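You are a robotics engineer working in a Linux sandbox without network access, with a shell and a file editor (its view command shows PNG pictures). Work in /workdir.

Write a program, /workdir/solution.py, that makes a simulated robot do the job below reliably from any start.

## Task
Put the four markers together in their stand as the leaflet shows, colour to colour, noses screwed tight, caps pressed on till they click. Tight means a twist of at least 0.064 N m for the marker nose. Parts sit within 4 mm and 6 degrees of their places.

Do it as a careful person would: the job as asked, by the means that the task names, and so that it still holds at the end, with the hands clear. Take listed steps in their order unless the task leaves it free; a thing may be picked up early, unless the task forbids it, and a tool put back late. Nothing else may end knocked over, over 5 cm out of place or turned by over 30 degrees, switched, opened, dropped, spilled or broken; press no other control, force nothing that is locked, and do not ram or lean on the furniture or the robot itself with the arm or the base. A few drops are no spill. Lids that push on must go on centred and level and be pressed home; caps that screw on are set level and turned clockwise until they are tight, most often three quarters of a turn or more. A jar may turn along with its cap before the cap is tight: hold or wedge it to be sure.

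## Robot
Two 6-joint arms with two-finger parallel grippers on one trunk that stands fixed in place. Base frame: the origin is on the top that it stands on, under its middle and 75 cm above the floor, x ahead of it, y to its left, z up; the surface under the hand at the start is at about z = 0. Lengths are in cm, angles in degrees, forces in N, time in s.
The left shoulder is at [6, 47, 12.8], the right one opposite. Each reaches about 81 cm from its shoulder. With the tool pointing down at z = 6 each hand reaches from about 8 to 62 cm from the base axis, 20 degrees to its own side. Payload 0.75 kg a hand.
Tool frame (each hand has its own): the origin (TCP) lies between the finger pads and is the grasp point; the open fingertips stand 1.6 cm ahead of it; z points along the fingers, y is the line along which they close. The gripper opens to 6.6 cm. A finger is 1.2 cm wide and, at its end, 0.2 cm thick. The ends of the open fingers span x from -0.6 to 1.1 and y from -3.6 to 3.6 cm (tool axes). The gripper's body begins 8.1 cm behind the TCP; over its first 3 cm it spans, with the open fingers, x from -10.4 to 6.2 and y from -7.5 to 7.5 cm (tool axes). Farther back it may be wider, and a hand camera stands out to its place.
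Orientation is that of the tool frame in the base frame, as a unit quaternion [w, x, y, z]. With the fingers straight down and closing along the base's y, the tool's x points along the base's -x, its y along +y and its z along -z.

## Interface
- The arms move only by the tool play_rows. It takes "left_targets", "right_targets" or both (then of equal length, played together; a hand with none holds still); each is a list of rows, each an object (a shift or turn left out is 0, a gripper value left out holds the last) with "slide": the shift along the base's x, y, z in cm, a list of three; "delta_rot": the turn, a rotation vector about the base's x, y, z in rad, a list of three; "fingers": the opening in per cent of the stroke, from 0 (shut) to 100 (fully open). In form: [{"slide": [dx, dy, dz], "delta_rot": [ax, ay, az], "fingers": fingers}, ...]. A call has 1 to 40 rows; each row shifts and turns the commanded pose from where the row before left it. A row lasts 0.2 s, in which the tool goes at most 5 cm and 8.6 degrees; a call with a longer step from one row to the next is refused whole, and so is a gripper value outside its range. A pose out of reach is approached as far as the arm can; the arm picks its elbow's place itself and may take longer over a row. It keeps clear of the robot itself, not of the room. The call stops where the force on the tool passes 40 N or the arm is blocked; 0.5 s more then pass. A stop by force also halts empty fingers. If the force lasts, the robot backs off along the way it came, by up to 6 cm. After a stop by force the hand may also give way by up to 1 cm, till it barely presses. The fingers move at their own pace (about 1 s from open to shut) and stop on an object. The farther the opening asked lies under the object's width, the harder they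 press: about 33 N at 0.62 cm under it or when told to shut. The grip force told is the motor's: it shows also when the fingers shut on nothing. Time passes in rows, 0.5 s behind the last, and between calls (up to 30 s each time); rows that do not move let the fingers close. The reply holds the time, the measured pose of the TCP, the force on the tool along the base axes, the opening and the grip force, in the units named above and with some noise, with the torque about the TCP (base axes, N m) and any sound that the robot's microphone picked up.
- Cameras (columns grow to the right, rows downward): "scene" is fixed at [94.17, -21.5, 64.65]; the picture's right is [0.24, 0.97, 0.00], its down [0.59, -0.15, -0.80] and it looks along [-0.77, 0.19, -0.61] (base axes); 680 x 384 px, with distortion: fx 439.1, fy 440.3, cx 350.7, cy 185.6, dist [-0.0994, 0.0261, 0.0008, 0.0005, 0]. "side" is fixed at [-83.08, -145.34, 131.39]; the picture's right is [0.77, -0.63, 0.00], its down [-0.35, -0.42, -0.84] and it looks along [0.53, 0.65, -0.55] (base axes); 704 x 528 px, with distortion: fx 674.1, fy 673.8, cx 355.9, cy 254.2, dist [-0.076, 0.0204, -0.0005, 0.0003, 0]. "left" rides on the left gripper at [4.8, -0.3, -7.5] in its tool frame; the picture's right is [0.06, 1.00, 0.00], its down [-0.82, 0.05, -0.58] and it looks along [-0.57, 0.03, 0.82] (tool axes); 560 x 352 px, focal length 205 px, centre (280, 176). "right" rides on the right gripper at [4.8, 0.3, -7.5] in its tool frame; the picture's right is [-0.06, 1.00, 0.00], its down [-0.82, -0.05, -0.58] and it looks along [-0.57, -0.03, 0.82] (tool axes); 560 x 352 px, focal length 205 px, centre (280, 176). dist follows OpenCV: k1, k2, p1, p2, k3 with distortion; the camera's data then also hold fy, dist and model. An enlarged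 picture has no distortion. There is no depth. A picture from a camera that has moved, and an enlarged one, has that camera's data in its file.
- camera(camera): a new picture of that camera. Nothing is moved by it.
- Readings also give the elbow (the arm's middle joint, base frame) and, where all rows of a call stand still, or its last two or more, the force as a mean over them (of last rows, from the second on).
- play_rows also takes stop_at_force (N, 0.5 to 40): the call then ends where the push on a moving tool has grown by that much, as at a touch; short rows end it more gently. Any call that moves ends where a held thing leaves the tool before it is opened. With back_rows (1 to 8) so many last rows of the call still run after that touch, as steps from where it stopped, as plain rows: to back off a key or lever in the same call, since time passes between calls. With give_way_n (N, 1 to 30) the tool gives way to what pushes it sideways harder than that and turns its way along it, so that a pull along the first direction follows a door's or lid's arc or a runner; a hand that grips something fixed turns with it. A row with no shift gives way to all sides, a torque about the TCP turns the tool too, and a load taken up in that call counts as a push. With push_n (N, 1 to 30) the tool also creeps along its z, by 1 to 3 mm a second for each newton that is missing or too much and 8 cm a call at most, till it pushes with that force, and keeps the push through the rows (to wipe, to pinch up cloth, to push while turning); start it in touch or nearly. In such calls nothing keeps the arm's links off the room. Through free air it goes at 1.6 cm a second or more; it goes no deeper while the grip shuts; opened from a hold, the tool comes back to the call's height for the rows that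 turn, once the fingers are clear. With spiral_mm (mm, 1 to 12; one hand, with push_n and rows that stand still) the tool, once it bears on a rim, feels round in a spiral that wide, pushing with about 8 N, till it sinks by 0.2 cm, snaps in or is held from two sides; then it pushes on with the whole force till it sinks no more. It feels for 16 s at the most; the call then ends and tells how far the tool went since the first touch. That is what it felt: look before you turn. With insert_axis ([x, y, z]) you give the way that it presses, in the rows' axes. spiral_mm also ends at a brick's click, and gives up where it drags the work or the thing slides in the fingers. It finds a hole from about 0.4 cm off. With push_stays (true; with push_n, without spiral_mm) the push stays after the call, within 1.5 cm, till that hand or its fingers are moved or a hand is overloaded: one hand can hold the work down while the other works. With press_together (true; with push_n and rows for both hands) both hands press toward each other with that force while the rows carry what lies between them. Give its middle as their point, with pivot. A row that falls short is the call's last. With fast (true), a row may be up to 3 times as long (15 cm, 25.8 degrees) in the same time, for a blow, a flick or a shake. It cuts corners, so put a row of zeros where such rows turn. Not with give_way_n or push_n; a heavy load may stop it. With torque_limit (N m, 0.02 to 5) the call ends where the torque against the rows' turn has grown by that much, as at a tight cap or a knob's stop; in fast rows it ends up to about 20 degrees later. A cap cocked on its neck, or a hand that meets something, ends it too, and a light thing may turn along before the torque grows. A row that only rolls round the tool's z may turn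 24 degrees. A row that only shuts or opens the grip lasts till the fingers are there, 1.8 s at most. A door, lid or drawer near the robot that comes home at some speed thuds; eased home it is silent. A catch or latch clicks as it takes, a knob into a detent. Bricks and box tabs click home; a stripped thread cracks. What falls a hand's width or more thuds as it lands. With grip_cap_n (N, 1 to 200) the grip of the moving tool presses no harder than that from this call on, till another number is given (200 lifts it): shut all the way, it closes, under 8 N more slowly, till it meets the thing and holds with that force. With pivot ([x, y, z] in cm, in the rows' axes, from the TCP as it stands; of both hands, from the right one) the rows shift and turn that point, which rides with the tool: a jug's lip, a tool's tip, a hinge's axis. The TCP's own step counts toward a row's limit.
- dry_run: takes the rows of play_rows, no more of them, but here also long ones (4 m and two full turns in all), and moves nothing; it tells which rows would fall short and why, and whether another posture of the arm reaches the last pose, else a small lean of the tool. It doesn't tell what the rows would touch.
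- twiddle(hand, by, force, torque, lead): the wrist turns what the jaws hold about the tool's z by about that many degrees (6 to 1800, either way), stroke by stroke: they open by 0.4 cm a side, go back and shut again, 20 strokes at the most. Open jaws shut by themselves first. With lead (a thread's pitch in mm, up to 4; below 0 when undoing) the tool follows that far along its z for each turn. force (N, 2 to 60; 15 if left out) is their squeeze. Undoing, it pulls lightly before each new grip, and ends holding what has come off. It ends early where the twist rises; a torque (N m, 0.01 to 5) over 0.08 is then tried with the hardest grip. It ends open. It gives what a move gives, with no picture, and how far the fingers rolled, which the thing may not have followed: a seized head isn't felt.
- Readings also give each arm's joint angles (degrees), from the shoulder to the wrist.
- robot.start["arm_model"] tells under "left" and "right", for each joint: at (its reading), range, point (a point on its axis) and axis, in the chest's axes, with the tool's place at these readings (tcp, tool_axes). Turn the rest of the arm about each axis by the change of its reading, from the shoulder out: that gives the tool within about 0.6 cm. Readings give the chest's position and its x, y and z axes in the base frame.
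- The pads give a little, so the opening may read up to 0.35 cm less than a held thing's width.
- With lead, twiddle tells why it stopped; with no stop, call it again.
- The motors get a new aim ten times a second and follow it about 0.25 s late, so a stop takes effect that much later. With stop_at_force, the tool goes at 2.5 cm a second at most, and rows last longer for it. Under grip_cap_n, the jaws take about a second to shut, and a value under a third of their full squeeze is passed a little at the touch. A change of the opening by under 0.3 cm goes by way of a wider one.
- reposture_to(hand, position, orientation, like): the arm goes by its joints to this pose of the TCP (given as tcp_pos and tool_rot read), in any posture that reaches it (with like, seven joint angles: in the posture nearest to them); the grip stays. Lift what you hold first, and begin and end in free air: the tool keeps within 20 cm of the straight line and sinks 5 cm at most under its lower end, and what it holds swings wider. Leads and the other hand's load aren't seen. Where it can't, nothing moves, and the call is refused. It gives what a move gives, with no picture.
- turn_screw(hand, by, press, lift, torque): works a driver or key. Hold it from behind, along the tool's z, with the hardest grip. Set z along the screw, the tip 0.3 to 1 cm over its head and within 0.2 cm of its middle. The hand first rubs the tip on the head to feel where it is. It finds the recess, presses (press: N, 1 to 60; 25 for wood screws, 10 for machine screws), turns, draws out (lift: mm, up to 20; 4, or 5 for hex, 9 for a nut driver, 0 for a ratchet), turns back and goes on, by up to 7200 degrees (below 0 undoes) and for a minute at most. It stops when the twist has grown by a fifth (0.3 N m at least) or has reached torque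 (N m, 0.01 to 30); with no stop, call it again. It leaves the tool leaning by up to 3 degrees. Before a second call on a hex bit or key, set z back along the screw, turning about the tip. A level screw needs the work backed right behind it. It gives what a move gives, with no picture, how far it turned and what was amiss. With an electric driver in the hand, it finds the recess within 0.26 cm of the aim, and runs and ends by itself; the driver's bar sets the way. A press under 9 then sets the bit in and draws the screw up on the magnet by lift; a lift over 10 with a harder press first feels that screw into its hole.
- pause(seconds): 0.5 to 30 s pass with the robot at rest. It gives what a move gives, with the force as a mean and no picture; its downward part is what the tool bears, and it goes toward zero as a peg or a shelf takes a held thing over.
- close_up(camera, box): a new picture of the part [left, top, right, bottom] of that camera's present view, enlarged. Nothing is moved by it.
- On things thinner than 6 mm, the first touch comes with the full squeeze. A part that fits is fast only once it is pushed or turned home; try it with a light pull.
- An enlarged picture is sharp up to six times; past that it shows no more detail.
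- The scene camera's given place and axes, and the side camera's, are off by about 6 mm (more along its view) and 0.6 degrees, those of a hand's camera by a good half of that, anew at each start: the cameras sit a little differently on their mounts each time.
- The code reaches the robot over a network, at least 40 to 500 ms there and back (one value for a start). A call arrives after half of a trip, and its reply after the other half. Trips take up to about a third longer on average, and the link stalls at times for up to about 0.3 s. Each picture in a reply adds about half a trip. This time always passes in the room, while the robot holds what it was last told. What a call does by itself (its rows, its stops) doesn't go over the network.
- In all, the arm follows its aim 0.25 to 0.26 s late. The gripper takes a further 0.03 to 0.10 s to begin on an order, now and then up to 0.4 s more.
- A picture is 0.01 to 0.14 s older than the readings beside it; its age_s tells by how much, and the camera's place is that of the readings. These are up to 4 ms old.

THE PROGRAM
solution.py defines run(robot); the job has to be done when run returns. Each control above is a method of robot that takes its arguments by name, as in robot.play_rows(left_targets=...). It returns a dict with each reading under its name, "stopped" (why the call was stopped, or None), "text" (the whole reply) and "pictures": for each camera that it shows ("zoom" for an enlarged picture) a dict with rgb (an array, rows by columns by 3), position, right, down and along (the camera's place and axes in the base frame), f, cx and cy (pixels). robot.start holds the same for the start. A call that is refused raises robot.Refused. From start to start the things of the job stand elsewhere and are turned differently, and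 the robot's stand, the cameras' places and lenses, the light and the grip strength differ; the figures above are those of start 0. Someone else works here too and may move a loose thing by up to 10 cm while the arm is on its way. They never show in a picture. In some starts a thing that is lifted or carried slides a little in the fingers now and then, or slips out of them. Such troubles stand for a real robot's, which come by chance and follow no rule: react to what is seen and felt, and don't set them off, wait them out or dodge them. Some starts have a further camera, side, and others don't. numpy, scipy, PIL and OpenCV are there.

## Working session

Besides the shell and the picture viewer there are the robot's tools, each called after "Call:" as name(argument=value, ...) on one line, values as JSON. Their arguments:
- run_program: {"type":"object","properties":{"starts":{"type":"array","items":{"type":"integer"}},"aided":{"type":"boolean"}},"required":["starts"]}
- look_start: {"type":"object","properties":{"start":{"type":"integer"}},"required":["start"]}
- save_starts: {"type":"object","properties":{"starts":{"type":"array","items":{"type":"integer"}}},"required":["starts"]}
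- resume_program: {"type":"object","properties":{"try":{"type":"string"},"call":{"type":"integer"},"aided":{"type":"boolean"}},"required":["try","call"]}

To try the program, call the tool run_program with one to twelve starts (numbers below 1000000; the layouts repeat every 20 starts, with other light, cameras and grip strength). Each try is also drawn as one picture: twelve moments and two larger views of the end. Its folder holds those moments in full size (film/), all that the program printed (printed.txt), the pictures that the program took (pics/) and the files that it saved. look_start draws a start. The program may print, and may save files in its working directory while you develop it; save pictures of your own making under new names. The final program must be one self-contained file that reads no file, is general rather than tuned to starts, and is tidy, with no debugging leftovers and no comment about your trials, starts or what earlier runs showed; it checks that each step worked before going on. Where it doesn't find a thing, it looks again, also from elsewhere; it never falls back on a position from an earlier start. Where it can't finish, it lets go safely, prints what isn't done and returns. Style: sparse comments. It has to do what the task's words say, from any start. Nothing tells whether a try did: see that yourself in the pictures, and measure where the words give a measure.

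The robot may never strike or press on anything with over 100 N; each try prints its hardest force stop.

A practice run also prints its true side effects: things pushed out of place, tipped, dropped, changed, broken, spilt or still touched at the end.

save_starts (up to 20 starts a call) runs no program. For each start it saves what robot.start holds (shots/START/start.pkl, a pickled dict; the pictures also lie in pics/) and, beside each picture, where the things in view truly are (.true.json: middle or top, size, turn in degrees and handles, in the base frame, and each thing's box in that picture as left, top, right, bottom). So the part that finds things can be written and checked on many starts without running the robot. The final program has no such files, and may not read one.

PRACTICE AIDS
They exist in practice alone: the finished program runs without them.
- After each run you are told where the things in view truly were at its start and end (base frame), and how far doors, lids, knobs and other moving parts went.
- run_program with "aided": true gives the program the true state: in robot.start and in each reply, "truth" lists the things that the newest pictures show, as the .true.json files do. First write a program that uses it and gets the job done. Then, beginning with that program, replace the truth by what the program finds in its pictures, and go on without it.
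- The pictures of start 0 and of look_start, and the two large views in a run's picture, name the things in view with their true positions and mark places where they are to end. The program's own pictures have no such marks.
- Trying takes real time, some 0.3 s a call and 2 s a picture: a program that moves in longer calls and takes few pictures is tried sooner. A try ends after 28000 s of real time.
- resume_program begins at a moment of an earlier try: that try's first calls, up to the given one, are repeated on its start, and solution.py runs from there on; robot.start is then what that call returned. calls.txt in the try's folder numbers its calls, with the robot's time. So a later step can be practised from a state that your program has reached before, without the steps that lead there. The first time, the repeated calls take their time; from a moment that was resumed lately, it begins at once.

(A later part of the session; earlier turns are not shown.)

```bash
cd /workdir; ls; ls runs | tail -8; for s in 223 224 230; do echo == $s; grep REL runs/020_start$s/notes.txt | cut -c1-330; done; cat exp/t20.py
```

```text
__pycache__
build.sh
exp
pics
runs
shots
solution.py
src
src_018
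src_old
start0
tmp
018_start202
018_start205
018_start207
019_start220
019_start223
020_start223
020_start224
020_start230
== 223
 317.8 #183 p42 REL after screw | 272  barrel -22 t0 z 12.4 [[24.0, 5.7]]
 337.6 #195 p44 REL U +1 p22 L0.15 w1.56/1.54 g21 gone 36 ): the torque gr [-0.2, 0.1, 20.0] [ 0.1 -0.5 -0.4] [0.2, 1.6, 4.7] [ 0.  -0.6 -0.5] | 275  barrel -54 t0 z 12.4 [[24.0, 5.7]]
 350.0 #203 p45 REL U +1 p22 L0.15 w1.55/1.57 g21 gone 43 ): the torque gr [0.1, -0.4, 19.4] [ 0.1 -0.5 -0.3] [0.4, 2.8, 3.1] [-0.  -0.6 -0.5] | 275  barrel -91 t0 z 12.4 [[24.0, 5.7]]
 362.6 #211 p46 REL U -1 p26 LNone w1.56/1.59 g21 gone -60  [0.0, 0.9, 27.3] [-0.  -0.6 -0.5] [0.8, 3.3, 30.0] [ 0.4 -0.5 -0.5] | 226  barrel -84 t0 z 12.4 [[24.0, 5.7]]
 375.4 #219 p47 REL C +1 p16 L0.2 w2.49/2.41 g21 gone 69  [-0.2, 0.6, 17.6] [ 0.2 -0.4 -0.4] [-2.3, 1.7, 19.2] [-0.1 -0.5 -1.2] | 269  barrel -95 t0 z 12.4 [[24.0, 5.7]]
 390.0 #227 p48 REL C +1 p16 L0.2 w2.39/2.39 g21 gone 70  [0.2, 2.6, 17.6] [ 0.  -0.3 -0.1] [-2.1, 2.4, 16.6] [-0.1 -0.4 -0.2] | 274  barrel -160 t0 z 12.4 [[24.0, 5.7]]
 402.8 #235 p49 REL U -1 p26 LNone w1.59/1.62 g21 gone -60  [-0.4, 1.9, 28.5] [ 0.  -0.8 -0.5] [0.7, 5.5, 29.1] [ 0.4 -0.7 -0.5] | 240  barrel -143 t5 z 12.5 [[24.0, 5.7]]
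 416.1 #243 p50 REL U +1 p16 L0.2 w2.29/2.30 g21 gone 68  [-0.2, 0.8, 19.8] [-0.6  0.2 -1.9] [1.5, 1.1, 17.9] [ 0.2  0.3 -2. ] | 275  barrel -169 t0 z 12.4 [[24.0, 5.7]]
 429.9 #251 p51 REL U +1 p16 L0.2 w1.59/1.59 g21 gone 69  [-0.3, -0.1, 15.7] [-0.  -0.4 -0.2] [-1.8, 3.0, 15.4] [ 0.1 -0.5 -0.3] | 275  barrel 124 t5 z 12.4 [[24.0, 5.7]]
 442.6 #259 p52 REL U -1 p26 LNone w1.57/1.62 g21 gone -59  [-0.4, 0.8, 26.7] [-0.  -0.8 -0.5] [2.8, 3.3, 28.3] [ 0.5 -0.7 -0.5] | 234  barrel 140 t5 z 12.5 [[24.0, 5.7]]
 457.0 #267 p53 REL U +1 p22 L0.2 w2.27/2.27 g21 gone 68  [-1.1, 2.1, 22.2] [-0.7  0.4 -1.8] [0.3, 2.4, 23.2] [ 0.3  0.3 -1.9] | 275  barrel 128 t0 z 12.4 [[24.0, 5.7]]
 471.4 #275 p54 REL U +1 p22 L0.2 w1.53/1.55 g21 gone 42 ): the torque gr [0.6, 0.0, 25.6] [ 0.1 -0.6 -0.5] [-0.2, 2.5, 3.5] [-0.1 -0.5 -0.5] | 275  barrel 86 t0 z 12.4 [[24.0, 5.7]]
 483.9 #283 p55 REL U -1 p26 LNone w1.57/1.61 g22 gone -59  [-0.6, 0.8, 27.3] [-0.  -0.8 -0.5] [2.0, 2.2, 29.3] [ 0.5 -0.7 -0.5] | 231  barrel 99 t5 z 12.5 [[24.0, 5.7]]
 496.9 #291 p56 REL U +1 p28 L0.2 w2.43/2.03 g21 gone 34 ): the torque gr [-0.6, 0.1, 16.5] [-0.4  0.2 -4.1] [-0.7, 2.6, 5.5] [-0.1  0.6 -6.5] | 225  barrel 87 t0 z 12.4 [[24.0, 5.7]]
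 511.3 #299 p57 REL U +1 p28 L0.2 w1.58/1.59 g21 gone 51 ): the torque gr [-0.1, 1.7, 32.6] [ 0.2 -0.6 -0.4] [-0.3, 1.7, 6.1] [-0.1 -0.6 -0.5] | 275  barrel 81 t0 z 12.4 [[24.0, 5.7]]
 524.1 #307 p58 REL U -1 p26 LNone w1.60/1.59 g21 gone -60  [-0.1, -0.2, 27.1] [-0.1 -0.7 -0.5] [1.8, 3.9, 28.3] [ 0.4 -0.7 -0.5] | 227  barrel 88 t0 z 12.4 [[24.0, 5.7]]
 536.4 #315 p59 REL U +1 p22 L0.13 w1.58/1.60 g21 gone 41 ): the torque gr [0.5, -0.1, 18.2] [ 0.2 -0.5 -0.1] [0.4, 3.2, 3.2] [ 0.  -0.7 -0.4] | 271  barrel 86 t0 z 12.4 [[24.0, 5.7]]
 546.0 #323 p60 REL U +1 p22 L0.13 w1.58/1.57 g21 gone 13 : the torque gre [0.3, -1.2, 19.1] [ 0.1 -0.4 -0.3] [-0.3, 0.8, 4.8] [ 0.2 -0.4 -0.5] | 275  barrel 81 t0 z 12.4 [[24.0, 5.7]]
 559.0 #331 p61 REL U -1 p26 LNone w1.56/1.63 g21 gone -60  [-0.3, -0.2, 22.8] [ 0.  -0.6 -0.5] [1.3, 4.5, 27.0] [ 0.4 -0.6 -0.5] | 226  barrel 82 t0 z 12.4 [[24.0, 5.7]]
 571.5 #339 p62 REL U +1 p28 L0.13 w1.54/1.58 g21 gone 43 ): the torque gr [0.8, 1.0, 22.1] [ 0.2 -0.7 -0.4] [-0.1, 2.5, 4.9] [-0.  -0.9 -0.4] | 269  barrel 79 t0 z 12.4 [[24.0, 5.7]]
 581.1 #347 p63 REL U +1 p28 L0.13 w1.60/1.59 g21 gone 10 : the torque gre [-0.3, -0.2, 19.9] [ 0.1 -0.6 -0.3] [-0.6, 1.4, 6.1] [ 0.2 -0.6 -0.5] | 275  barrel 76 t0 z 12.4 [[24.0, 5.7]]
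 594.0 #355 p64 REL U -1 p26 LNone w1.59/1.61 g22 gone -59  [-0.9, 0.8, 26.6] [-0.  -0.7 -0.5] [2.0, 3.1, 28.4] [ 0.4 -0.6 -0.5] | 227  barrel 79 t4 z 12.5 [[24.0, 5.7]]
 607.6 #363 p65 REL U +1 p28 L0.16 w1.56/1.55 g21 gone 57 ): the torque gr [-0.7, 0.3, 20.4] [ 0.1 -0.6 -0.4] [-0.9, 1.8, 5.4] [-0.2 -0.8 -0.4] | 270  barrel 72 t0 z 12.4 [[24.0, 5.7]]
 619.7 #371 p66 REL U +1 p28 L0.16 w1.57/1.59 g21 gone 27 : the torque gre [-0.3, 1.0, 19.0] [ 0.2 -0.6 -0.4] [0.2, 2.1, 4.6] [ 0.2 -0.8 -0.5] | 275  barrel 50 t0 z 12.4 [[24.0, 5.7]]
 632.4 #379 p67 REL U -1 p26 LNone w1.57/1.61 g21 gone -59  [0.4, 1.2, 28.6] [ 0.  -0.9 -0.5] [2.5, 2.9, 28.7] [ 0.5 -0.8 -0.5] | 227  barrel 58 t1 z 12.4 [[24.0, 5.7]]
== 224
 496.2 #234 p44 REL after screw | 0  barrel 160 t0 z 12.4 [[35.4, 0.2]]
 521.6 #247 p46 REL U +1 p22 L0.15 w1.56/1.61 g27 gone 50 ): the torque gr [2.4, -4.0, 8.2] [ 0.3 -0.  -0. ] [1.1, -0.9, 6.4] [ 0.7 -1.3  0. ] | 2  barrel 108 t5 z 12.4 [[35.4, 0.2]]
 536.8 #255 p47 REL U +1 p22 L0.15 w1.57/1.57 g27 gone 41 ): the torque gr [2.8, -4.5, 8.6] [ 0.1 -0.1 -0. ] [0.9, -0.8, 5.2] [ 0.7 -0.8  0.1] | 0  barrel 59 t0 z 12.4 [[35.4, 0.2]]
 550.9 #263 p48 REL U -1 p26 LNone w1.56/1.57 g27 gone -57  [2.0, -0.5, 14.1] [ 0.2 -0.4  0. ] [-8.9, 12.4, 27.1] [ 1.2 -0.7  0. ] | 328  barrel 78 t3 z 12.4 [[35.4, 0.2]]
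== 230
 348.8 #198 p42 REL after screw | 279  barrel -71 t0 z 12.4 [[33.7, -10.5]]
 373.1 #212 p44 REL U +1 p22 L0.15 w1.57/1.56 g33 gone 39 d): the torque g [0.7, 0.1, 20.2] [ 0.1  0.5 -0.1] [-0.5, -1.7, 2.9] [ 0.3  0.5 -0.3] | 284  barrel -96 t0 z 12.4 [[33.7, -10.5]]
 388.4 #220 p45 REL U +1 p22 L0.15 w1.59/1.52 g33 gone 56 d): the torque g [0.0, 0.3, 20.3] [ 0.1  0.5 -0.2] [-0.8, -1.4, 5.8] [ 0.4  0.4 -0.3] | 284  barrel -143 t0 z 12.4 [[33.7, -10.5]]
 402.1 #228 p46 REL U -1 p26 LNone w1.55/1.55 g33 gone -59  [0.6, -1.2, 27.8] [ 0.2  0.5 -0.4] [-3.1, -2.3, 27.9] [-0.1  0.7 -0.3] | 237  barrel -138 t0 z 12.4 [[33.7, -10.5]]
 413.0 #234 p47 REL C +1 p16 L0.2 w2.40/2.36 g33 gone 69  [-0.5, -1.1, 19.1] [ 0.1  0.3 -0.1] [-0.8, -2.0, 18.6] [ 0.   0.4 -0.3] | 277  barrel -161 t0 z 12.4 [[33.7, -10.5]]
 428.2 #242 p48 REL C +1 p16 L0.2 w2.41/2.41 g33 gone 69  [-0.8, -1.5, 17.1] [-0.   0.1 -0.4] [0.3, -1.2, 18.8] [-0.   0.3 -0.4] | 282  barrel 134 t0 z 12.4 [[33.7, -10.5]]
 442.4 #250 p49 REL U -1 p26 LNone w1.57/1.57 g33 gone -59  [0.8, -2.3, 27.6] [ 0.2  0.5 -0.4] [-2.9, -2.7, 28.4] [-0.1  0.7 -0.3] | 241  barrel 139 t0 z 12.4 [[33.7, -10.5]]
 457.1 #258 p50 REL U +1 p16 L0.2 w1.55/1.56 g33 gone 69  [1.7, 0.9, 15.6] [ 0.   0.4 -0.2] [1.3, -0.2, 18.6] [ 0.1  0.4 -0.3] | 276  barrel 113 t4 z 12.4 [[33.7, -10.5]]
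 470.9 #266 p51 REL U +1 p16 L0.2 w1.99/1.94 g33 gone 69  [0.7, -2.8, 20.9] [ 0.  -0.4 -1.2] [-1.6, -1.4, 17.6] [-0.6  0.1 -1.3] | 275  barrel 107 t0 z 12.4 [[33.7, -10.5]]
 483.8 #274 p52 REL U -1 p26 LNone w1.56/1.59 g33 gone -60  [1.3, 0.6, 25.9] [ 0.3  0.6 -0.3] [-2.9, -1.0, 30.6] [-0.1  0.7 -0.3] | 222  barrel 114 t3 z 12.4 [[33.7, -10.5]]
 498.1 #282 p53 REL U +1 p22 L0.2 w2.44/2.37 g33 gone 69  [2.6, 0.0, 22.9] [-0.3 -0.2 -2.4] [2.6, 1.1, 24.2] [-0.7  0.3 -2.4] | 274  barrel 113 t0 z 12.4 [[33.7, -10.5]]
 516.2 #290 p54 REL U +1 p22 L0.2 w0.02/0.02 g21 gone 41 d): the torque g [0.7, -0.1, 2.3] [-0.2  0.1 -4.7] [-0.3, -0.5, -0.5] [ -0.1   0.3 -10.4] [] [[33.7, -10.5]]
 531.3 #298 p55 REL U -1 p26 LNone w0.00/0.00 g26 gone -60  [0.4, 0.2, 1.4] [ 0.  -0.  -2.8] [-5.4, -8.2, 25.9] [-0.3  0.2 -8.8] [] [[30.9, -12.8]]
 546.9 #306 p56 REL U +1 p28 L0.2 w0.03/0.03 g26 gone 69  [0.5, 0.0, 2.1] [-0.2  0.1 -4.7] [-2.9, -11.1, 31.5] [-0.   0.1 -8.8] [] [[30.9, -12.8]]
 562.8 #314 p57 REL U +1 p28 L0.2 w0.00/0.00 g26 gone 69  [-0.7, -0.1, 2.3] [-0.1  0.1 -4.9] [-1.7, -9.8, 24.8] [ 0.2  0.1 -8.8] [] [[30.9, -12.8]]
 577.4 #322 p58 REL U -1 p26 LNone w0.00/0.00 g26 gone -60  [0.1, 0.0, 1.9] [-0.2  0.  -3.1] [-4.7, -8.5, 22.7] [-0.4  0.2 -8.8] [] [[30.9, -12.8]]
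 591.8 #330 p59 REL U +1 p22 L0.13 w0.00/0.00 g26 gone 69  [-0.5, 0.6, 1.3] [-0.  -0.1 -1.7] [-2.4, -5.9, 19.2] [-0.2  0.  -8.8] [] [[30.9, -12.8]]
 606.1 #338 p60 REL U +1 p22 L0.13 w0.00/0.00 g26 gone 69  [-0.5, 1.1, 2.6] [ 0.1  0.1 -1.6] [-2.6, -8.3, 17.9] [-0.   0.2 -8.8] [] [[31.0, -12.9]]
 620.4 #346 p61 REL U -1 p26 LNone w0.02/0.02 g26 gone -60  [0.5, 0.6, 2.5] [-0.1  0.1 -2.9] [-5.1, -7.1, 24.6] [-0.2  0.2 -8.8] [] [[31.0, -12.9]]
 635.2 #354 p62 REL U +1 p28 L0.13 w0.00/0.00 g26 gone 69  [0.3, 0.5, 1.4] [-0.2  0.  -1.7] [-1.5, -6.6, 20.0] [-0.2  0.1 -8.8] [] [[31.0, -12.9]]
 650.4 #362 p63 REL U +1 p28 L0.13 w0.00/0.00 g26 gone 68  [-0.2, 1.0, 2.4] [ 0.1 -0.  -1.9] [-3.1, -9.1, 25.2] [ 0.   0.  -8.8] [] [[31.0, -12.9]]
 664.9 #370 p64 REL U -1 p26 LNone w0.00/0.00 g26 gone -60  [0.1, 0.2, 0.3] [-0.1  0.1 -2.9] [-4.2, -7.1, 24.1] [-0.3  0.3 -8.8] [] [[31.0, -12.9]]
 679.5 #378 p65 REL U +1 p28 L0.16 w0.00/0.00 g26 gone 69  [0.6, -0.5, 2.1] [-0.1  0.1 -1.7] [-2.4, -9.3, 22.2] [-0.2  0.2 -8.8] [] [[31.0, -12.9]]
 694.7 #386 p66 REL U +1 p28 L0.16 w0.01/0.01 g26 gone 69  [0.4, 0.2, 0.9] [ 0.  -0.1 -1.8] [-3.7, -8.6, 19.1] [-0.1  0.1 -8.8] [] [[31.0, -12.9]]
 709.2 #394 p67 REL U -1 p26 LNone w0.00/0.00 g26 gone -60  [0.5, 0.5, 2.6] [ 0.  -0.  -2.9] [-4.8, -7.6, 27.2] [-0.1  0.2 -8.8] [] [[31.0, -12.9]]


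def _twist_test(self):
    self.first_survey()
    far = lambda c: min(a.reach(self.socket(c)) for a in self.arms.values())
    colour = max(COLOURS, key=far) if max(map(far, COLOURS)) > 58 else min(COLOURS, key=far)
    for kind in KINDS[:3]:
        self.install((kind, colour))
    nose = self.parts['nose', colour]
    def rel(tag):
        T = self.robot.camera(camera='scene').get('truth') or []
        near = lambda n: [t for t in T if t['name'] == n and norm(np.subtract(t['centre'], nose.o)[:2]) < 2]
        b, n = near('marker barrel'), near('marker nose')
        st = [t['centre'][:2] for t in T if t['name'] == 'marker stand']
        note('REL', tag, b and n and '| %.0f  barrel %.0f t%d z %.1f' % ((b[0]['yaw'] - n[0]['yaw']) % 360, b[0]['yaw'], b[0]['tilt'], n[0]['centre'][2]), st)
    rel('after screw')
    arm, collar, first, last = self.strokes(nose)
    lean = np.arctan2(-collar.axis[0], -collar.axis[2])
    upper = gripped(nose, 3.7, lean, PINCH - [0.15, 0, 0])
    mid = (first + last) / 2
    at = self.approach(arm, nose, collar, mid)
    state = dict(spin=mid)
    def stroke(load, sign, push, limit, wait):
        span = sign * min(first - last, (70 if sign > 0 else 60) * DEG)
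        start = mid + span / 2
        self.swing(arm, at.o, state['spin'] - start, 23)
        if not arm.is_at(*tool_pose(load, at, start), 0.12):
            arm.settle(*tool_pose(load, at, start), 0.1, tries=2)
        w = arm.grip(0)
        g = arm.reply[arm.side + '_gripper_force']
        force = dict(push_n=push, insert_axis=DOWN)
        arm.play([{} for _ in range(wait)], **force)
        f0, z0 = arm.reply[arm.side + '_force'], load.out_of(*arm.pose()).o - at.o
        arm.resync()
        gone = self.swing(arm, at.o, span, 4, **force, **(dict(torque_limit=limit) if limit else {}))
        stop, f1, z1, w1 = arm.stopped, arm.reply[arm.side + '_force'], load.out_of(*arm.pose()).o - at.o, arm.width
        arm.grip(opening_for(nose)); arm.resync()
        state['spin'] = start - gone
        rel('%s %+d p%d L%s w%.2f/%.2f g%.0f gone %.0f %s %s %s %s %s' % ('C' if load is collar else 'U', sign, push, limit, w, w1, g, gone / DEG, (stop or '-')[28:44], f0, z0.round(1), f1, z1.round(1)))
    for load, push, limit, wait in ((upper, 22, .15, 3), (collar, 16, .2, 3), (upper, 16, .2, 3), (upper, 22, .2, 8), (upper, 28, .2, 8), (upper, 22, .13, 3), (upper, 28, .13, 3), (upper, 28, .16, 3)):
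        for _ in range(2): stroke(load, 1, push, limit, wait)
        stroke(upper, -1, 26, None, 5)
    self.let_go(arm, collar)
Job.work = _twist_test
```

```bash
cd /workdir; cat src/z_main.py
```

```text
# ---------------------------------------------------------------- the job

FULL_THREAD = 1100 * DEG
TIGHT = 0.09                                    # N m; the job asks for 0.064
DOWN = [0, 0, -1]
IN_SOCKET = stiffness([0.07, 0.07, 0.02], 0.1)


class Job(Surveyor):
    def __init__(self, robot):
        super().__init__(robot)
        self.done = set()
        self.tries = dict.fromkeys(itertools.product(KINDS, COLOURS), 0)
        self.trouble = None
        self.known_ends = []                    # lying caps whose open end is known

    # ------------------------------------------------------------ looking closely

    def follow_stand(self, views, others=()):
        """Fits the cameras and the stand to each other."""
        old = copy.copy(self.stand)
        cameras = [(view, stiffness(0.25, 0.35)) for view in views]
        share, count, _ = refine(cameras, [(self.stand, ON_TABLE)], (14, 10, 7, 5, 3, 3), self.screens() + list(others))
        note("  stand", np.round(share, 2), count, self.stand.o - old.o)  #D
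        if share[0] < 0.5:
            self.stand = old
            raise Trouble("the stand is not where it was")
        self.square_up()

    def sight(self, arm, part):
        """The part as the hand's camera finds it from close by, in the arm's own reckoning."""
        view = self.look(arm.side, part.at(0.6 * part.length), 18 if part.key in self.fitted else part.length + 6)
        seen = self.sight_fitted(view, part.key) if part.key in self.fitted else self.sight_loose(view, part)
        return seen.into(*view.tool).out_of(*arm.pose())

    def sight_fitted(self, view, key):
        self.follow_stand([view])
        part = self.parts[key]
        seen = part.moved(part.o)
        share = refine([(view, None)], [(seen, IN_SOCKET)], (7, 5, 3, 3), self.things([part]))[0][0]
        note(" sight", part, seen.middle - part.middle, "share %.2f" % share)  #D
        return seen if share > 0.7 and not part.askew else part.moved(part.o)

    def sight_loose(self, view, part):
        seen, agree = copy.copy(part), 1
        leeway = stiffness([0.3, 0.3, 0.02], 0.5) if part.upright else stiffness([0.3, 0.3, 0.03], [0.7, 0.7, 5])
        if not (part.tall and part.upright):
            votes = [self.votes(view, [part])]
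            floor = part.o[2] - (0 if part.upright else part.shape["lying"][1])
            seen = place_part(votes, part, part.middle, floor, None if part.upright else [heading(part.axis)])
            agree = judge(votes, seen)[1]
        share = refine([(view, None)], [(seen, leeway)], (10, 7, 5, 3, 3, 3), self.things([part]))[0][0]
        note(" sight", part, seen.middle - part.middle, seen.axis, "share %.2f agree %.2f" % (share, agree))  #D
        if share < 0.4 or agree < 0.4 or norm(seen.middle - part.middle) > 1.5:
            raise Trouble("the %s is not where it was" % part)
        return seen

    def find_open_end(self, cap):
        """A lying cap the right way round: its open end shows dark, and failing that it is the one nearer the board."""
        ends, hollow = [cap, cap.reversed()], []
        for end in ends:
            eye = self.vantage(self.arms.values(), end.o, end.at(np.array([-0.1, -0.5])),
                               lambda yaw: (wrap(yaw - heading(end.axis)) / (18 * DEG)) ** 2, skip=[cap], near=16)
            if eye:
                view = self.look(eye.side, cap.middle, 10)
                floor = cap.o[2] - cap.shape["lying"][1]
                seen = place_part([self.votes(view, [cap])], end, end.middle, floor, [heading(end.axis)])
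                refine([(view, None)], [(seen, stiffness([0.3, 0.3, 0.15], [0.7, 0.7, 5]))], (8, 6, 4, 3, 3), self.things([cap]))
                dark, shown = hollowness(view, seen, self.things([cap]))
                note(" end", end.o, dark, shown)  #D
            hollow.append(dark - 0.3 if eye and shown else 0)
        near = [min([board.distance(end.o) for board in self.boards], default=0) for end in ends]
        return ends[int(hollow[1] - hollow[0] + 0.1 * np.sign(near[0] - near[1]) > 0)]

    def measure(self, arm, eye):
        """Looks at the load over its mouth with both hands' cameras; returns where the arm has to take it."""
        held = arm.held()
        mouth = self.mouth(held)
        own = self.look(arm.side, held.at(0.5), 14)
        side = self.look(eye.side, (held.at(3) + mouth.o * [1, 1, 0] + UP) / 2, max(held.o[2] + 5, 16))
        self.follow_stand([own, side], [held])
        cameras = [(own, stiffness(0.15, 0.3)), (side, stiffness(0.15, 0.3))]
        column = [(self.stand, None)] + [(part, IN_SOCKET) for part in self.column(held.colour)]
        others = [part for part in self.screens() if part not in self.column(held.colour)]
        if len(column) > 1:
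            refine(cameras, column, (7, 5, 4, 3), others + [held])
        p, R = own.tool
        votes = [self.near_votes(own), self.near_votes(side)]
        guesses = [arm.load.out_of(p, R), match_held(votes, arm.load.out_of(p, R), p, R)]
        leeway = stiffness([0.2, 0.06, 0.2], [0.7, 2, 2], R, held.axis * grip_height(arm.load))
        fits = [refine([(own, None), (side, None)], [(guess, leeway)], (10, 8, 6, 4, 3), self.screens() + [self.stand])[0][0] for guess in guesses]
        note("  guesses", np.round(fits, 2), guesses[1].o - guesses[0].o)  #D
        seen = guesses[int(np.argmax(fits))]
        shares = refine(cameras, [(seen, leeway)] + column, (4, 3, 3), others)[0]
        note("  align", np.round(shares, 2), "agree %.2f" % judge(votes, seen)[1], "slid", seen.into(*own.tool).o - arm.load.o, "tilt", seen.axis[:2] / DEG, "miss", seen.o - self.mouth(held).o, "tool", own.tool[0] - arm.pose()[0])  #D
        if shares[0] < 0.35:
            raise Trouble("the %s is not in the fingers as it should be" % held)
        arm.load = seen.into(*own.tool)
        held = arm.held()
        return held.moved(held.o + self.mouth(held).o - seen.o, turn_to(seen.axis, UP) @ held.axis)

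    def inspect(self, key, eye=None):
        """Checks from the side that the part is on its marker; notes its pose and returns its height over its seat."""
        part = self.parts.setdefault(key, self.seat(Part(*key)))
        top, favoured = part.at(part.length)[2], self.random.uniform(0, 2 * np.pi)
        middle = self.on_axis(part.colour, top / 2 + 1)
        try:
            eye = eye or self.vantage(self.arms.values(), part.at(part.length - 2), part.at(np.linspace(0.3, 1, 4) * part.length),
                                      lambda yaw: 0.3 * self.tries[key] * np.cos(yaw - favoured),
                                      skip=self.column(part.colour) + [part, self.stand])
        finally:
            self.fitted.discard(key)
            del self.parts[key]
        if eye is None:
            raise Trouble("no hand can look at the %s" % part)
        view = self.look(eye.side, middle, top + 6)
        self.follow_stand([view], [part])
        seen = self.match_fitted(view, self.seat(part))
        height = seen.o[2] - self.seat(part).o[2]
        self.parts[key] = seen
        self.fitted.add(key)
        return height

    def match_fitted(self, view, seat):
        """The pose of a part that is at its seat, somewhat above it, or cocked on its barrel."""
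        def fit(guess, shift, turn):
            leeway = stiffness([shift, shift, 0.25], turn)
            share = refine([(view, None)], [(guess, leeway)], (8, 6, 4, 3, 3), self.screens() + [self.stand])[0][0]
            return share - 0.04 * turn - 0.04 * abs(guess.o[2] - seat.o[2]), guess

        votes = [self.near_votes(view)]
        fits = [fit(seat.raised(dz), 0.07, 0.4) for dz in (0, 0.3, 0.6, 0.9, 1.4, 2.0, 2.6)]
        for tilt in np.array([7, 14, 21]) * DEG if seat.kind == "nose" else []:
            cocked = [seat.moved(seat.o + dz * UP, rot(tilt * hinge) @ UP) for hinge in circle(12) for dz in (0.5, 0.8)]
            fits.append(fit(cocked[likeliest(votes, cocked)], 0.18, 3.0))
        merit, seen = max(fits, key=lambda option: option[0])
        note(" inspect", seat, seen.o - seat.o, seen.axis[:2] / DEG, "merit %.2f agree %.2f" % (merit, judge(votes, seen)[1]))  #D
        shows_colour = judge(votes, seen)[1] > 0.5
        if not (merit > 0.62 if seat.kind == "cartridge" else merit > 0.55 and shows_colour):
            raise Trouble("the %s is not on its marker" % seat)
        return seen

    # ------------------------------------------------------------ taking and leaving

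    def approach(self, arm, part, load, spin, opening=None):
        """Looks at the part from close by and brings the open fingers around it; returns it as seen."""
        p, R = tool_pose(load, part, spin)
        back = standoff(load)
        path = [arm.solve(p + away, R, margin=1.0) for away in (-back * R[:, 2], 0, 3.5 * UP)]
        self.make_room(arm, [q for q in path if q is not None])
        self.go(arm, path[0], opening or opening_for(part))
        seen = self.sight(arm, part)
        p, R = tool_pose(load, seen if not part.upright else seen.moved(seen.at(grip_height(load)) - grip_height(load) * UP), spin)
        arm.settle(p - (back - 1.8) * R[:, 2], R, 0.1, onward=R[:, 2])
        for _ in range(3):
            if not arm.slide(p, R, pace=0.8, rest=1) or arm.is_at(p, R, 0.22, onward=R[:, 2]):
                break
        note(" at grip", (arm.pose()[0] - p) @ R)  #D
        if arm.stopped or not arm.is_at(p, R, 0.45, onward=R[:, 2]):
            raise Trouble("the fingers did not get around the %s" % part)
        return seen

    @staticmethod
    def pinch(arm, part):
        if not -0.4 < arm.grip(0) - 2 * part.radius < 0.25:
            raise Trouble("the fingers did not close on the %s" % part)

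    def pick(self, part, arm, load, spin):
        note("pick", part, part.middle, arm.side, "lean %.0f spin %.0f" % (np.arctan2(-load.axis[0], -load.axis[2]) / DEG, spin / DEG))  #D
        seen = self.approach(arm, part, load, spin)
        self.pinch(arm, part)
        del self.parts[part.key]
        arm.load = seen.into(*arm.pose())
        arm.load.o[1] -= arm.load.at(grip_height(arm.load))[1]
        if not arm.slide(arm.pose()[0] + 3.5 * UP, pace=1.2):
            raise Trouble("the %s did not come free" % part)

    @staticmethod
    def let_go(arm, load):
        arm.load = None
        arm.grip(opening_for(load) - 0.2)
        arm.resync()
        p, R = arm.pose()
        arm.slide(p - standoff(load) * R[:, 2], pace=1.5)

    @staticmethod
    def sink(arm, z, force, pace):
        """Lowers the load's foot to the height z or until it bears on something; returns by how much it is short."""
        for _ in range(3):
            short = arm.held().o[2] - z
            if short < 0.1:
                break
            free = arm.slide(arm.pose()[0] - short * UP, pace=pace, free=False, stop_at_force=force)
            if arm.clicked or not free and arm.held().o[2] - z > short - 0.25:
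                break
        note("  sink", "short %.2f" % (arm.held().o[2] - z), arm.stopped, arm.clicked, arm.reply[arm.side + "_force"])  #D
        return arm.held().o[2] - z

    def put_down(self, arm, rest, spin):
        note("put down", rest, rest.middle, rest.axis)  #D
        load, arm.clicked = arm.load, False
        p, R = tool_pose(load, rest, spin)
        self.make_room(arm, [arm.solve(p + 3.5 * UP, R, margin=1.0)])
        self.go(arm, arm.solve(p + 3.5 * UP, R, margin=1.0))
        arm.settle(p + 1.5 * UP, R, 0.3)
        self.sink(arm, rest.o[2] - 0.4, 4, 0.15)
        self.let_go(arm, load)
        self.parts[load.key] = rest
        self.known_ends.append(rest)

    def put_aside(self, arm):
        """Sets the load down on the free table, if possible where it can be taken up better."""
        held = arm.held()
        detour = self.detour(held, [(0, arm, arm.load, 0)])
        if detour:
            return self.put_down(arm, *detour[2:])
        for rest in self.spare_places(held, []):
            way = self.best_spin(arm, arm.load, rest, 3.5)
            if way:
                return self.put_down(arm, rest, way[1])
        raise Trouble("there is no place to set the %s down" % held)

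    def fetch(self, key):
        """Takes the part up so that it can go into the stand, if need be by way of a spare place."""
        part = self.parts[key]
        if part.kind == "cap" and not part.upright and part not in self.known_ends:
            part = self.parts[key] = self.find_open_end(part)
        for last in (False, False, True):
            part = self.parts[key]
            grips = self.grips(part)
            direct = self.direct(grips, [part])
            limit = direct[0] - 3 if direct else np.inf
            detour = self.detour(part, grips, limit) if grips and limit > 7 and not last else None
            if direct and not detour:
                self.pick(part, *direct[1:])
                return direct[1]
            if not detour:
                break
            _, (_, arm, load, spin), rest, spin_there = detour
            self.pick(part, arm, load, spin)
            self.put_down(arm, rest, spin_there)
        raise Trouble("no hand can take the %s to the stand" % part)

    # ------------------------------------------------------------ putting in

    @staticmethod
    def enter(arm, goal, tolerance):
        """Steers the load's foot down through the goal, or until it bears on something; returns how deep it got."""
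        for attempt in range(6):
            miss = goal - arm.held().o
            for _ in range(5):
                if miss[2] < -0.42:
                    arm.nudge(0.8 * miss, [min(0.35, -miss[2] - 0.2)])
                    miss = goal - arm.held().o
            note("   over", miss * 10)  #D
            if norm(miss[:2]) < tolerance + 0.01 * attempt or attempt == 5:
                break
            arm.nudge(0.8 * miss, [-(1.7 + miss[2]) / 2] * 2 + [0.35] * 2)
        depth = miss[2]
        for _ in range(3):
            free = arm.nudge(np.zeros(3), [0.12] * max(int((0.65 - depth) / 0.12), 2), stop_at_force=4)
            depth = goal[2] - arm.held().o[2]
            note("   enter", (goal - arm.held().o) * 10, arm.stopped, arm.reply[arm.side + "_force"])  #D
            if depth > (0.25 if free else -0.12):
                break
        return depth

    def drive_home(self, arm, eye, aim, depth):
        """Takes the load from its mouth down to where it is let go; False if it bears on the rim or sticks."""
        load = arm.load
        z = aim.o[2] + self.release(load).o[2] - self.mouth(load).o[2]
        if load.kind == "nose":
            arm.play([{} for _ in range(3)], push_n=4, insert_axis=DOWN)
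            arm.resync()
            return self.measure(arm, eye).o[2] - arm.held().o[2] > 0.09
        if depth < 0.25:
            return False
        if load.kind != "cap":
            return self.sink(arm, z - 0.05, 6, 0.4) < 0.55
        if self.sink(arm, z - 0.2, 5, 0.15) > 1.2:
            return False
        self.press(arm)
        return True

    @staticmethod
    def press(arm):
        for push in (9, 14, 20):
            arm.play([{} for _ in range(8)], push_n=push, insert_axis=DOWN)
            note("  press", push, arm.clicked)  #D
            if arm.clicked:
                break

    def post_eye(self, eye, aim, spin, busy, used):
        """Sends the free hand to watch the mouth from across the holder's view, and not from the headings used."""
        def bias(yaw):
            return 4 * np.cos(yaw - spin) ** 2 + sum(3 * max(1 - abs(wrap(yaw - old)) / (45 * DEG), 0) for old in used)

        shown = (aim.at(np.array([-1, 0.1, HOVER + 0.3]))[:, None] + 1.2 * circle(4)).reshape(-1, 3)
        if not self.vantage([eye], aim.o, shown, bias, busy, self.column(aim.colour) + [self.stand]):
            raise Trouble("the %s hand cannot watch the %s go in" % (eye.side, aim))
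        used.append(heading(aim.o - eye.camera_pose(eye.q)[0]))

    def insert(self, arm):
        """Puts the load into or onto its marker and lets go; returns the arm that watched."""
        way = self.way_in(arm, arm.load)
        if way is None:
            self.put_aside(arm)
            return self.insert(self.fetch(self.known_ends[-1].key))
        spin, eye, aim, gap = way[1], self.partner(arm), self.mouth(arm.load), self.first_hover(arm.load)
        note("insert", aim, aim.o, "spin %.0f" % (spin / DEG))  #D
        busy = [arm.solve(*tool_pose(arm.load, at, spin), margin=1.0) for at in (aim.raised(gap), aim, self.release(arm.load))]
        busy, used, bumps = [q for q in busy if q is not None], [], 0
        self.make_room(arm, busy)
        self.go(arm, busy[0])
        arm.clicked = False
        for _ in range(11):
            if bumps // 2 == len(used):
                self.post_eye(eye, aim, spin, busy, used)
            arm.settle(*tool_pose(arm.load, aim.raised(gap), spin), 0.15 if gap == HOVER else 0.5, tip=arm.load.o)
            low, gap, aim = gap == HOVER, HOVER, self.measure(arm, eye)
            held = arm.held()
            if not low or angle(held.axis, aim.axis) > (2 + bumps / 2) * DEG or norm((held.o - aim.o)[:2]) > 0.4:
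                continue
            feel = 0.07 * (bumps > 2) * level(2.2 * bumps)
            if self.drive_home(arm, eye, aim, self.enter(arm, aim.o + feel, 0.12 if held.kind == "cap" else 0.05)):
                self.let_go(arm, arm.load)
                return eye
            arm.slide(arm.pose()[0] + UP * (aim.o[2] + HOVER + 0.5 - arm.held().o[2]), pace=1.0)
            bumps += 1
            if held.kind == "cap" and bumps == 2:
                arm.load = arm.load.reversed()
                raise Trouble("the %s is the wrong way up" % held)
        raise Trouble("the %s does not go in" % arm.load)

    # ------------------------------------------------------------ screwing

    @staticmethod
    def swing(arm, centre, by, step, **options):
        """Turns the hand clockwise about the upright through centre; returns how far it got."""
        p, R = arm.pose()
        if R[2, 2] < -0.99:
            arm.roll(by, step, **options)
        else:
            turns = [rot_z(-a) for a in np.linspace(0, by, int(abs(by) / (min(step, 7.5) * DEG)) + 2)[1:]]
            path = [arm.solve(centre + turn @ (p - centre), turn @ R, margin=0.5) for turn in turns]
            arm.follow(list(itertools.takewhile(lambda q: q is not None, path)), free=not options, **options)
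        return by / 2 + wrap(heading(R[:, 1]) - heading(arm.pose()[1][:, 1]) - by / 2)

    def screw(self, nose, push):
        """Runs the nose down its thread and tightens it; True if the twist rose to the limit twice."""
        opening, high = 5.6 if nose.askew else None, nose.o[2] - self.seat(nose).o[2]
        arm, load, first, last = self.strokes(nose.moved(nose.o))
        spin = (first + last) / 2
        note("screw", nose, arm.side, "lean %.0f" % (np.arctan2(-load.axis[0], -load.axis[2]) / DEG), first / DEG, last / DEG)  #D
        sweep = [arm.solve(*tool_pose(load, nose.moved(nose.o), a), margin=1.0) for a in np.linspace(first, last, 9)]
        self.make_room(arm, [q for q in sweep if q is not None])
        seen = self.approach(arm, nose, load, spin, opening)
        if nose.askew:
            self.pinch(arm, nose)
            arm.grip(opening_for(nose))
        needed = FULL_THREAD + 100 * DEG if high > 0.2 else 0
        turned, stops, tightening = 0.0, 0, 0
        while stops < 2 and tightening < 8:
            running = turned < needed
            span = min(first - last, max(needed - turned, 120 * DEG) if running else 80 * DEG)
            start, at = (first + last + span) / 2, seen.raised(-high * min(turned / FULL_THREAD, 1))
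            self.swing(arm, at.o, spin - start, 23)
            if not arm.is_at(*tool_pose(load, at, start), 0.12):
                arm.settle(*tool_pose(load, at, start), 0.1, tries=2)
            self.pinch(arm, nose)
            force = dict(push_n=8 if running else push, insert_axis=DOWN)
            arm.play([{} for _ in range(3)], **force)
            arm.resync()
            step = 15 if running else 6
            gone = self.swing(arm, at.o, span, step, torque_limit=0.1 if running else TIGHT, **force)
            stopped = "torque" in (arm.stopped or "") and span - gone > 1.5 * step * DEG
            stopped &= load.out_of(*arm.pose()).o[2] > at.o[2] - 1.3
            note("  stroke", force["push_n"], "%.0f of %.0f" % (gone / DEG, span / DEG), stopped, "w %.2f" % arm.width, load.out_of(*arm.pose()).o - at.o, (arm.stopped or "")[:60])  #D
            arm.grip(opening_for(nose))
            arm.resync()
            spin, turned = start - gone, needed if stopped and running else turned + max(gone, 20 * DEG)
            stops, tightening = stops + (stopped and not running), tightening + (not running)
        self.let_go(arm, load)
        return stops == 2

    # ------------------------------------------------------------ the steps in their order

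    def press_again(self, cap):
        grips = self.grips(cap, self.column(cap.colour))
        if not grips:
            raise Trouble("no hand can press the %s" % cap)
        _, arm, load, spin = grips[0]
        self.pinch(arm, self.approach(arm, cap, load, spin))
        arm.clicked = False
        self.press(arm)
        self.let_go(arm, load)

    def install(self, key):
        part, clicked = Part(*key), False
        if key in self.fitted or key in self.missing():
            height = self.inspect(key)
        else:
            holder = [arm for arm in self.arms.values() if arm.load and arm.load.key == key]
            eye = self.insert(holder[0] if holder else self.fetch(key))
            height, clicked = self.inspect(key, eye), self.partner(eye).clicked
        if part.kind == "nose":
            tight = self.screw(self.parts[key], 16 + 2 * min(self.tries[key], 2))
            height = self.inspect(key)
            if not tight:
                raise Trouble("the %s is not tight" % part)
        if part.kind == "cap" and (height > 0.25 or not clicked):
            self.press_again(self.parts[key])
            height = self.inspect(key)
        if height > 0.3:
            raise Trouble("the %s stands %.1f cm too high" % (part, height))
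        self.done.add(key)

    def next_task(self):
        """The leaflet's order: all barrels, all cartridges, all noses, all caps; the far markers first."""
        for arm in self.arms.values():
            if arm.load and self.tries[arm.load.key] < 5:
                return arm.load.key
        for before, kind in zip((None,) + KINDS, KINDS):
            ready = [colour for colour in COLOURS if (kind, colour) not in self.done and self.tries[kind, colour] < 5
                     and (before is None or (before, colour) in self.done)]
            if ready:
                return kind, min(ready, key=lambda colour: (self.tries[kind, colour] // 2, -self.arms["left"].reach(self.on_axis(colour, 0))))
        return None

    def withdraw(self, arm):
        """Takes the hand out of whatever it was doing, and home."""
        arm.play([{}, {}])
        p, R = arm.pose()
        if arm.load:
            held = arm.held()
            over = norm((held.o - self.mouth(held).o)[:2]) < 1.5
            path = arm.line(p + UP * (max(self.mouth(held).o[2] + 2 - held.o[2], 1) if over else 3), step=1.0)
        else:
            arm.grip(max(arm.width, 4.0))
            path = arm.line(p - 6 * R[:, 2], step=1.0) if p[2] < 20 else None
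        if path:
            arm.follow(path, 1.0)
        if arm.load and self.tries[arm.load.key] >= 3:
            self.put_aside(arm)
        self.park(arm)

    def attempt(self, step, *arguments):
        try:
            step(*arguments)
            return True
        except (Trouble, self.robot.Refused) as trouble:
            note("TROUBLE", trouble)  #D
            self.trouble = trouble
            return False

    def clear_hands(self):
        for arm in sorted(self.arms.values(), key=lambda arm: arm.pose()[0][2] - 20 * bool(arm.load)):
            if not self.attempt(self.withdraw, arm):
                self.attempt(self.withdraw, arm)

    def work(self):
        self.first_survey()
        while key := self.next_task():
            if not self.attempt(self.install, key):
                print("%s %s: %s" % (key[1], key[0], self.trouble))
                self.tries[key] += 1
                self.clear_hands()
                if key not in self.missing() or not self.attempt(self.inspect, key):
                    self.attempt(self.survey, (), key)


def run(robot):
    job = Job(robot)
    watch(job)  #D
    if not job.attempt(job.work):
        print("stopped:", job.trouble)
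    job.clear_hands()
    left = ["%s %s" % key[::-1] for key in job.tries if key not in job.done]
    print("not done: " + ", ".join(left) if left else "all four markers are assembled")
```

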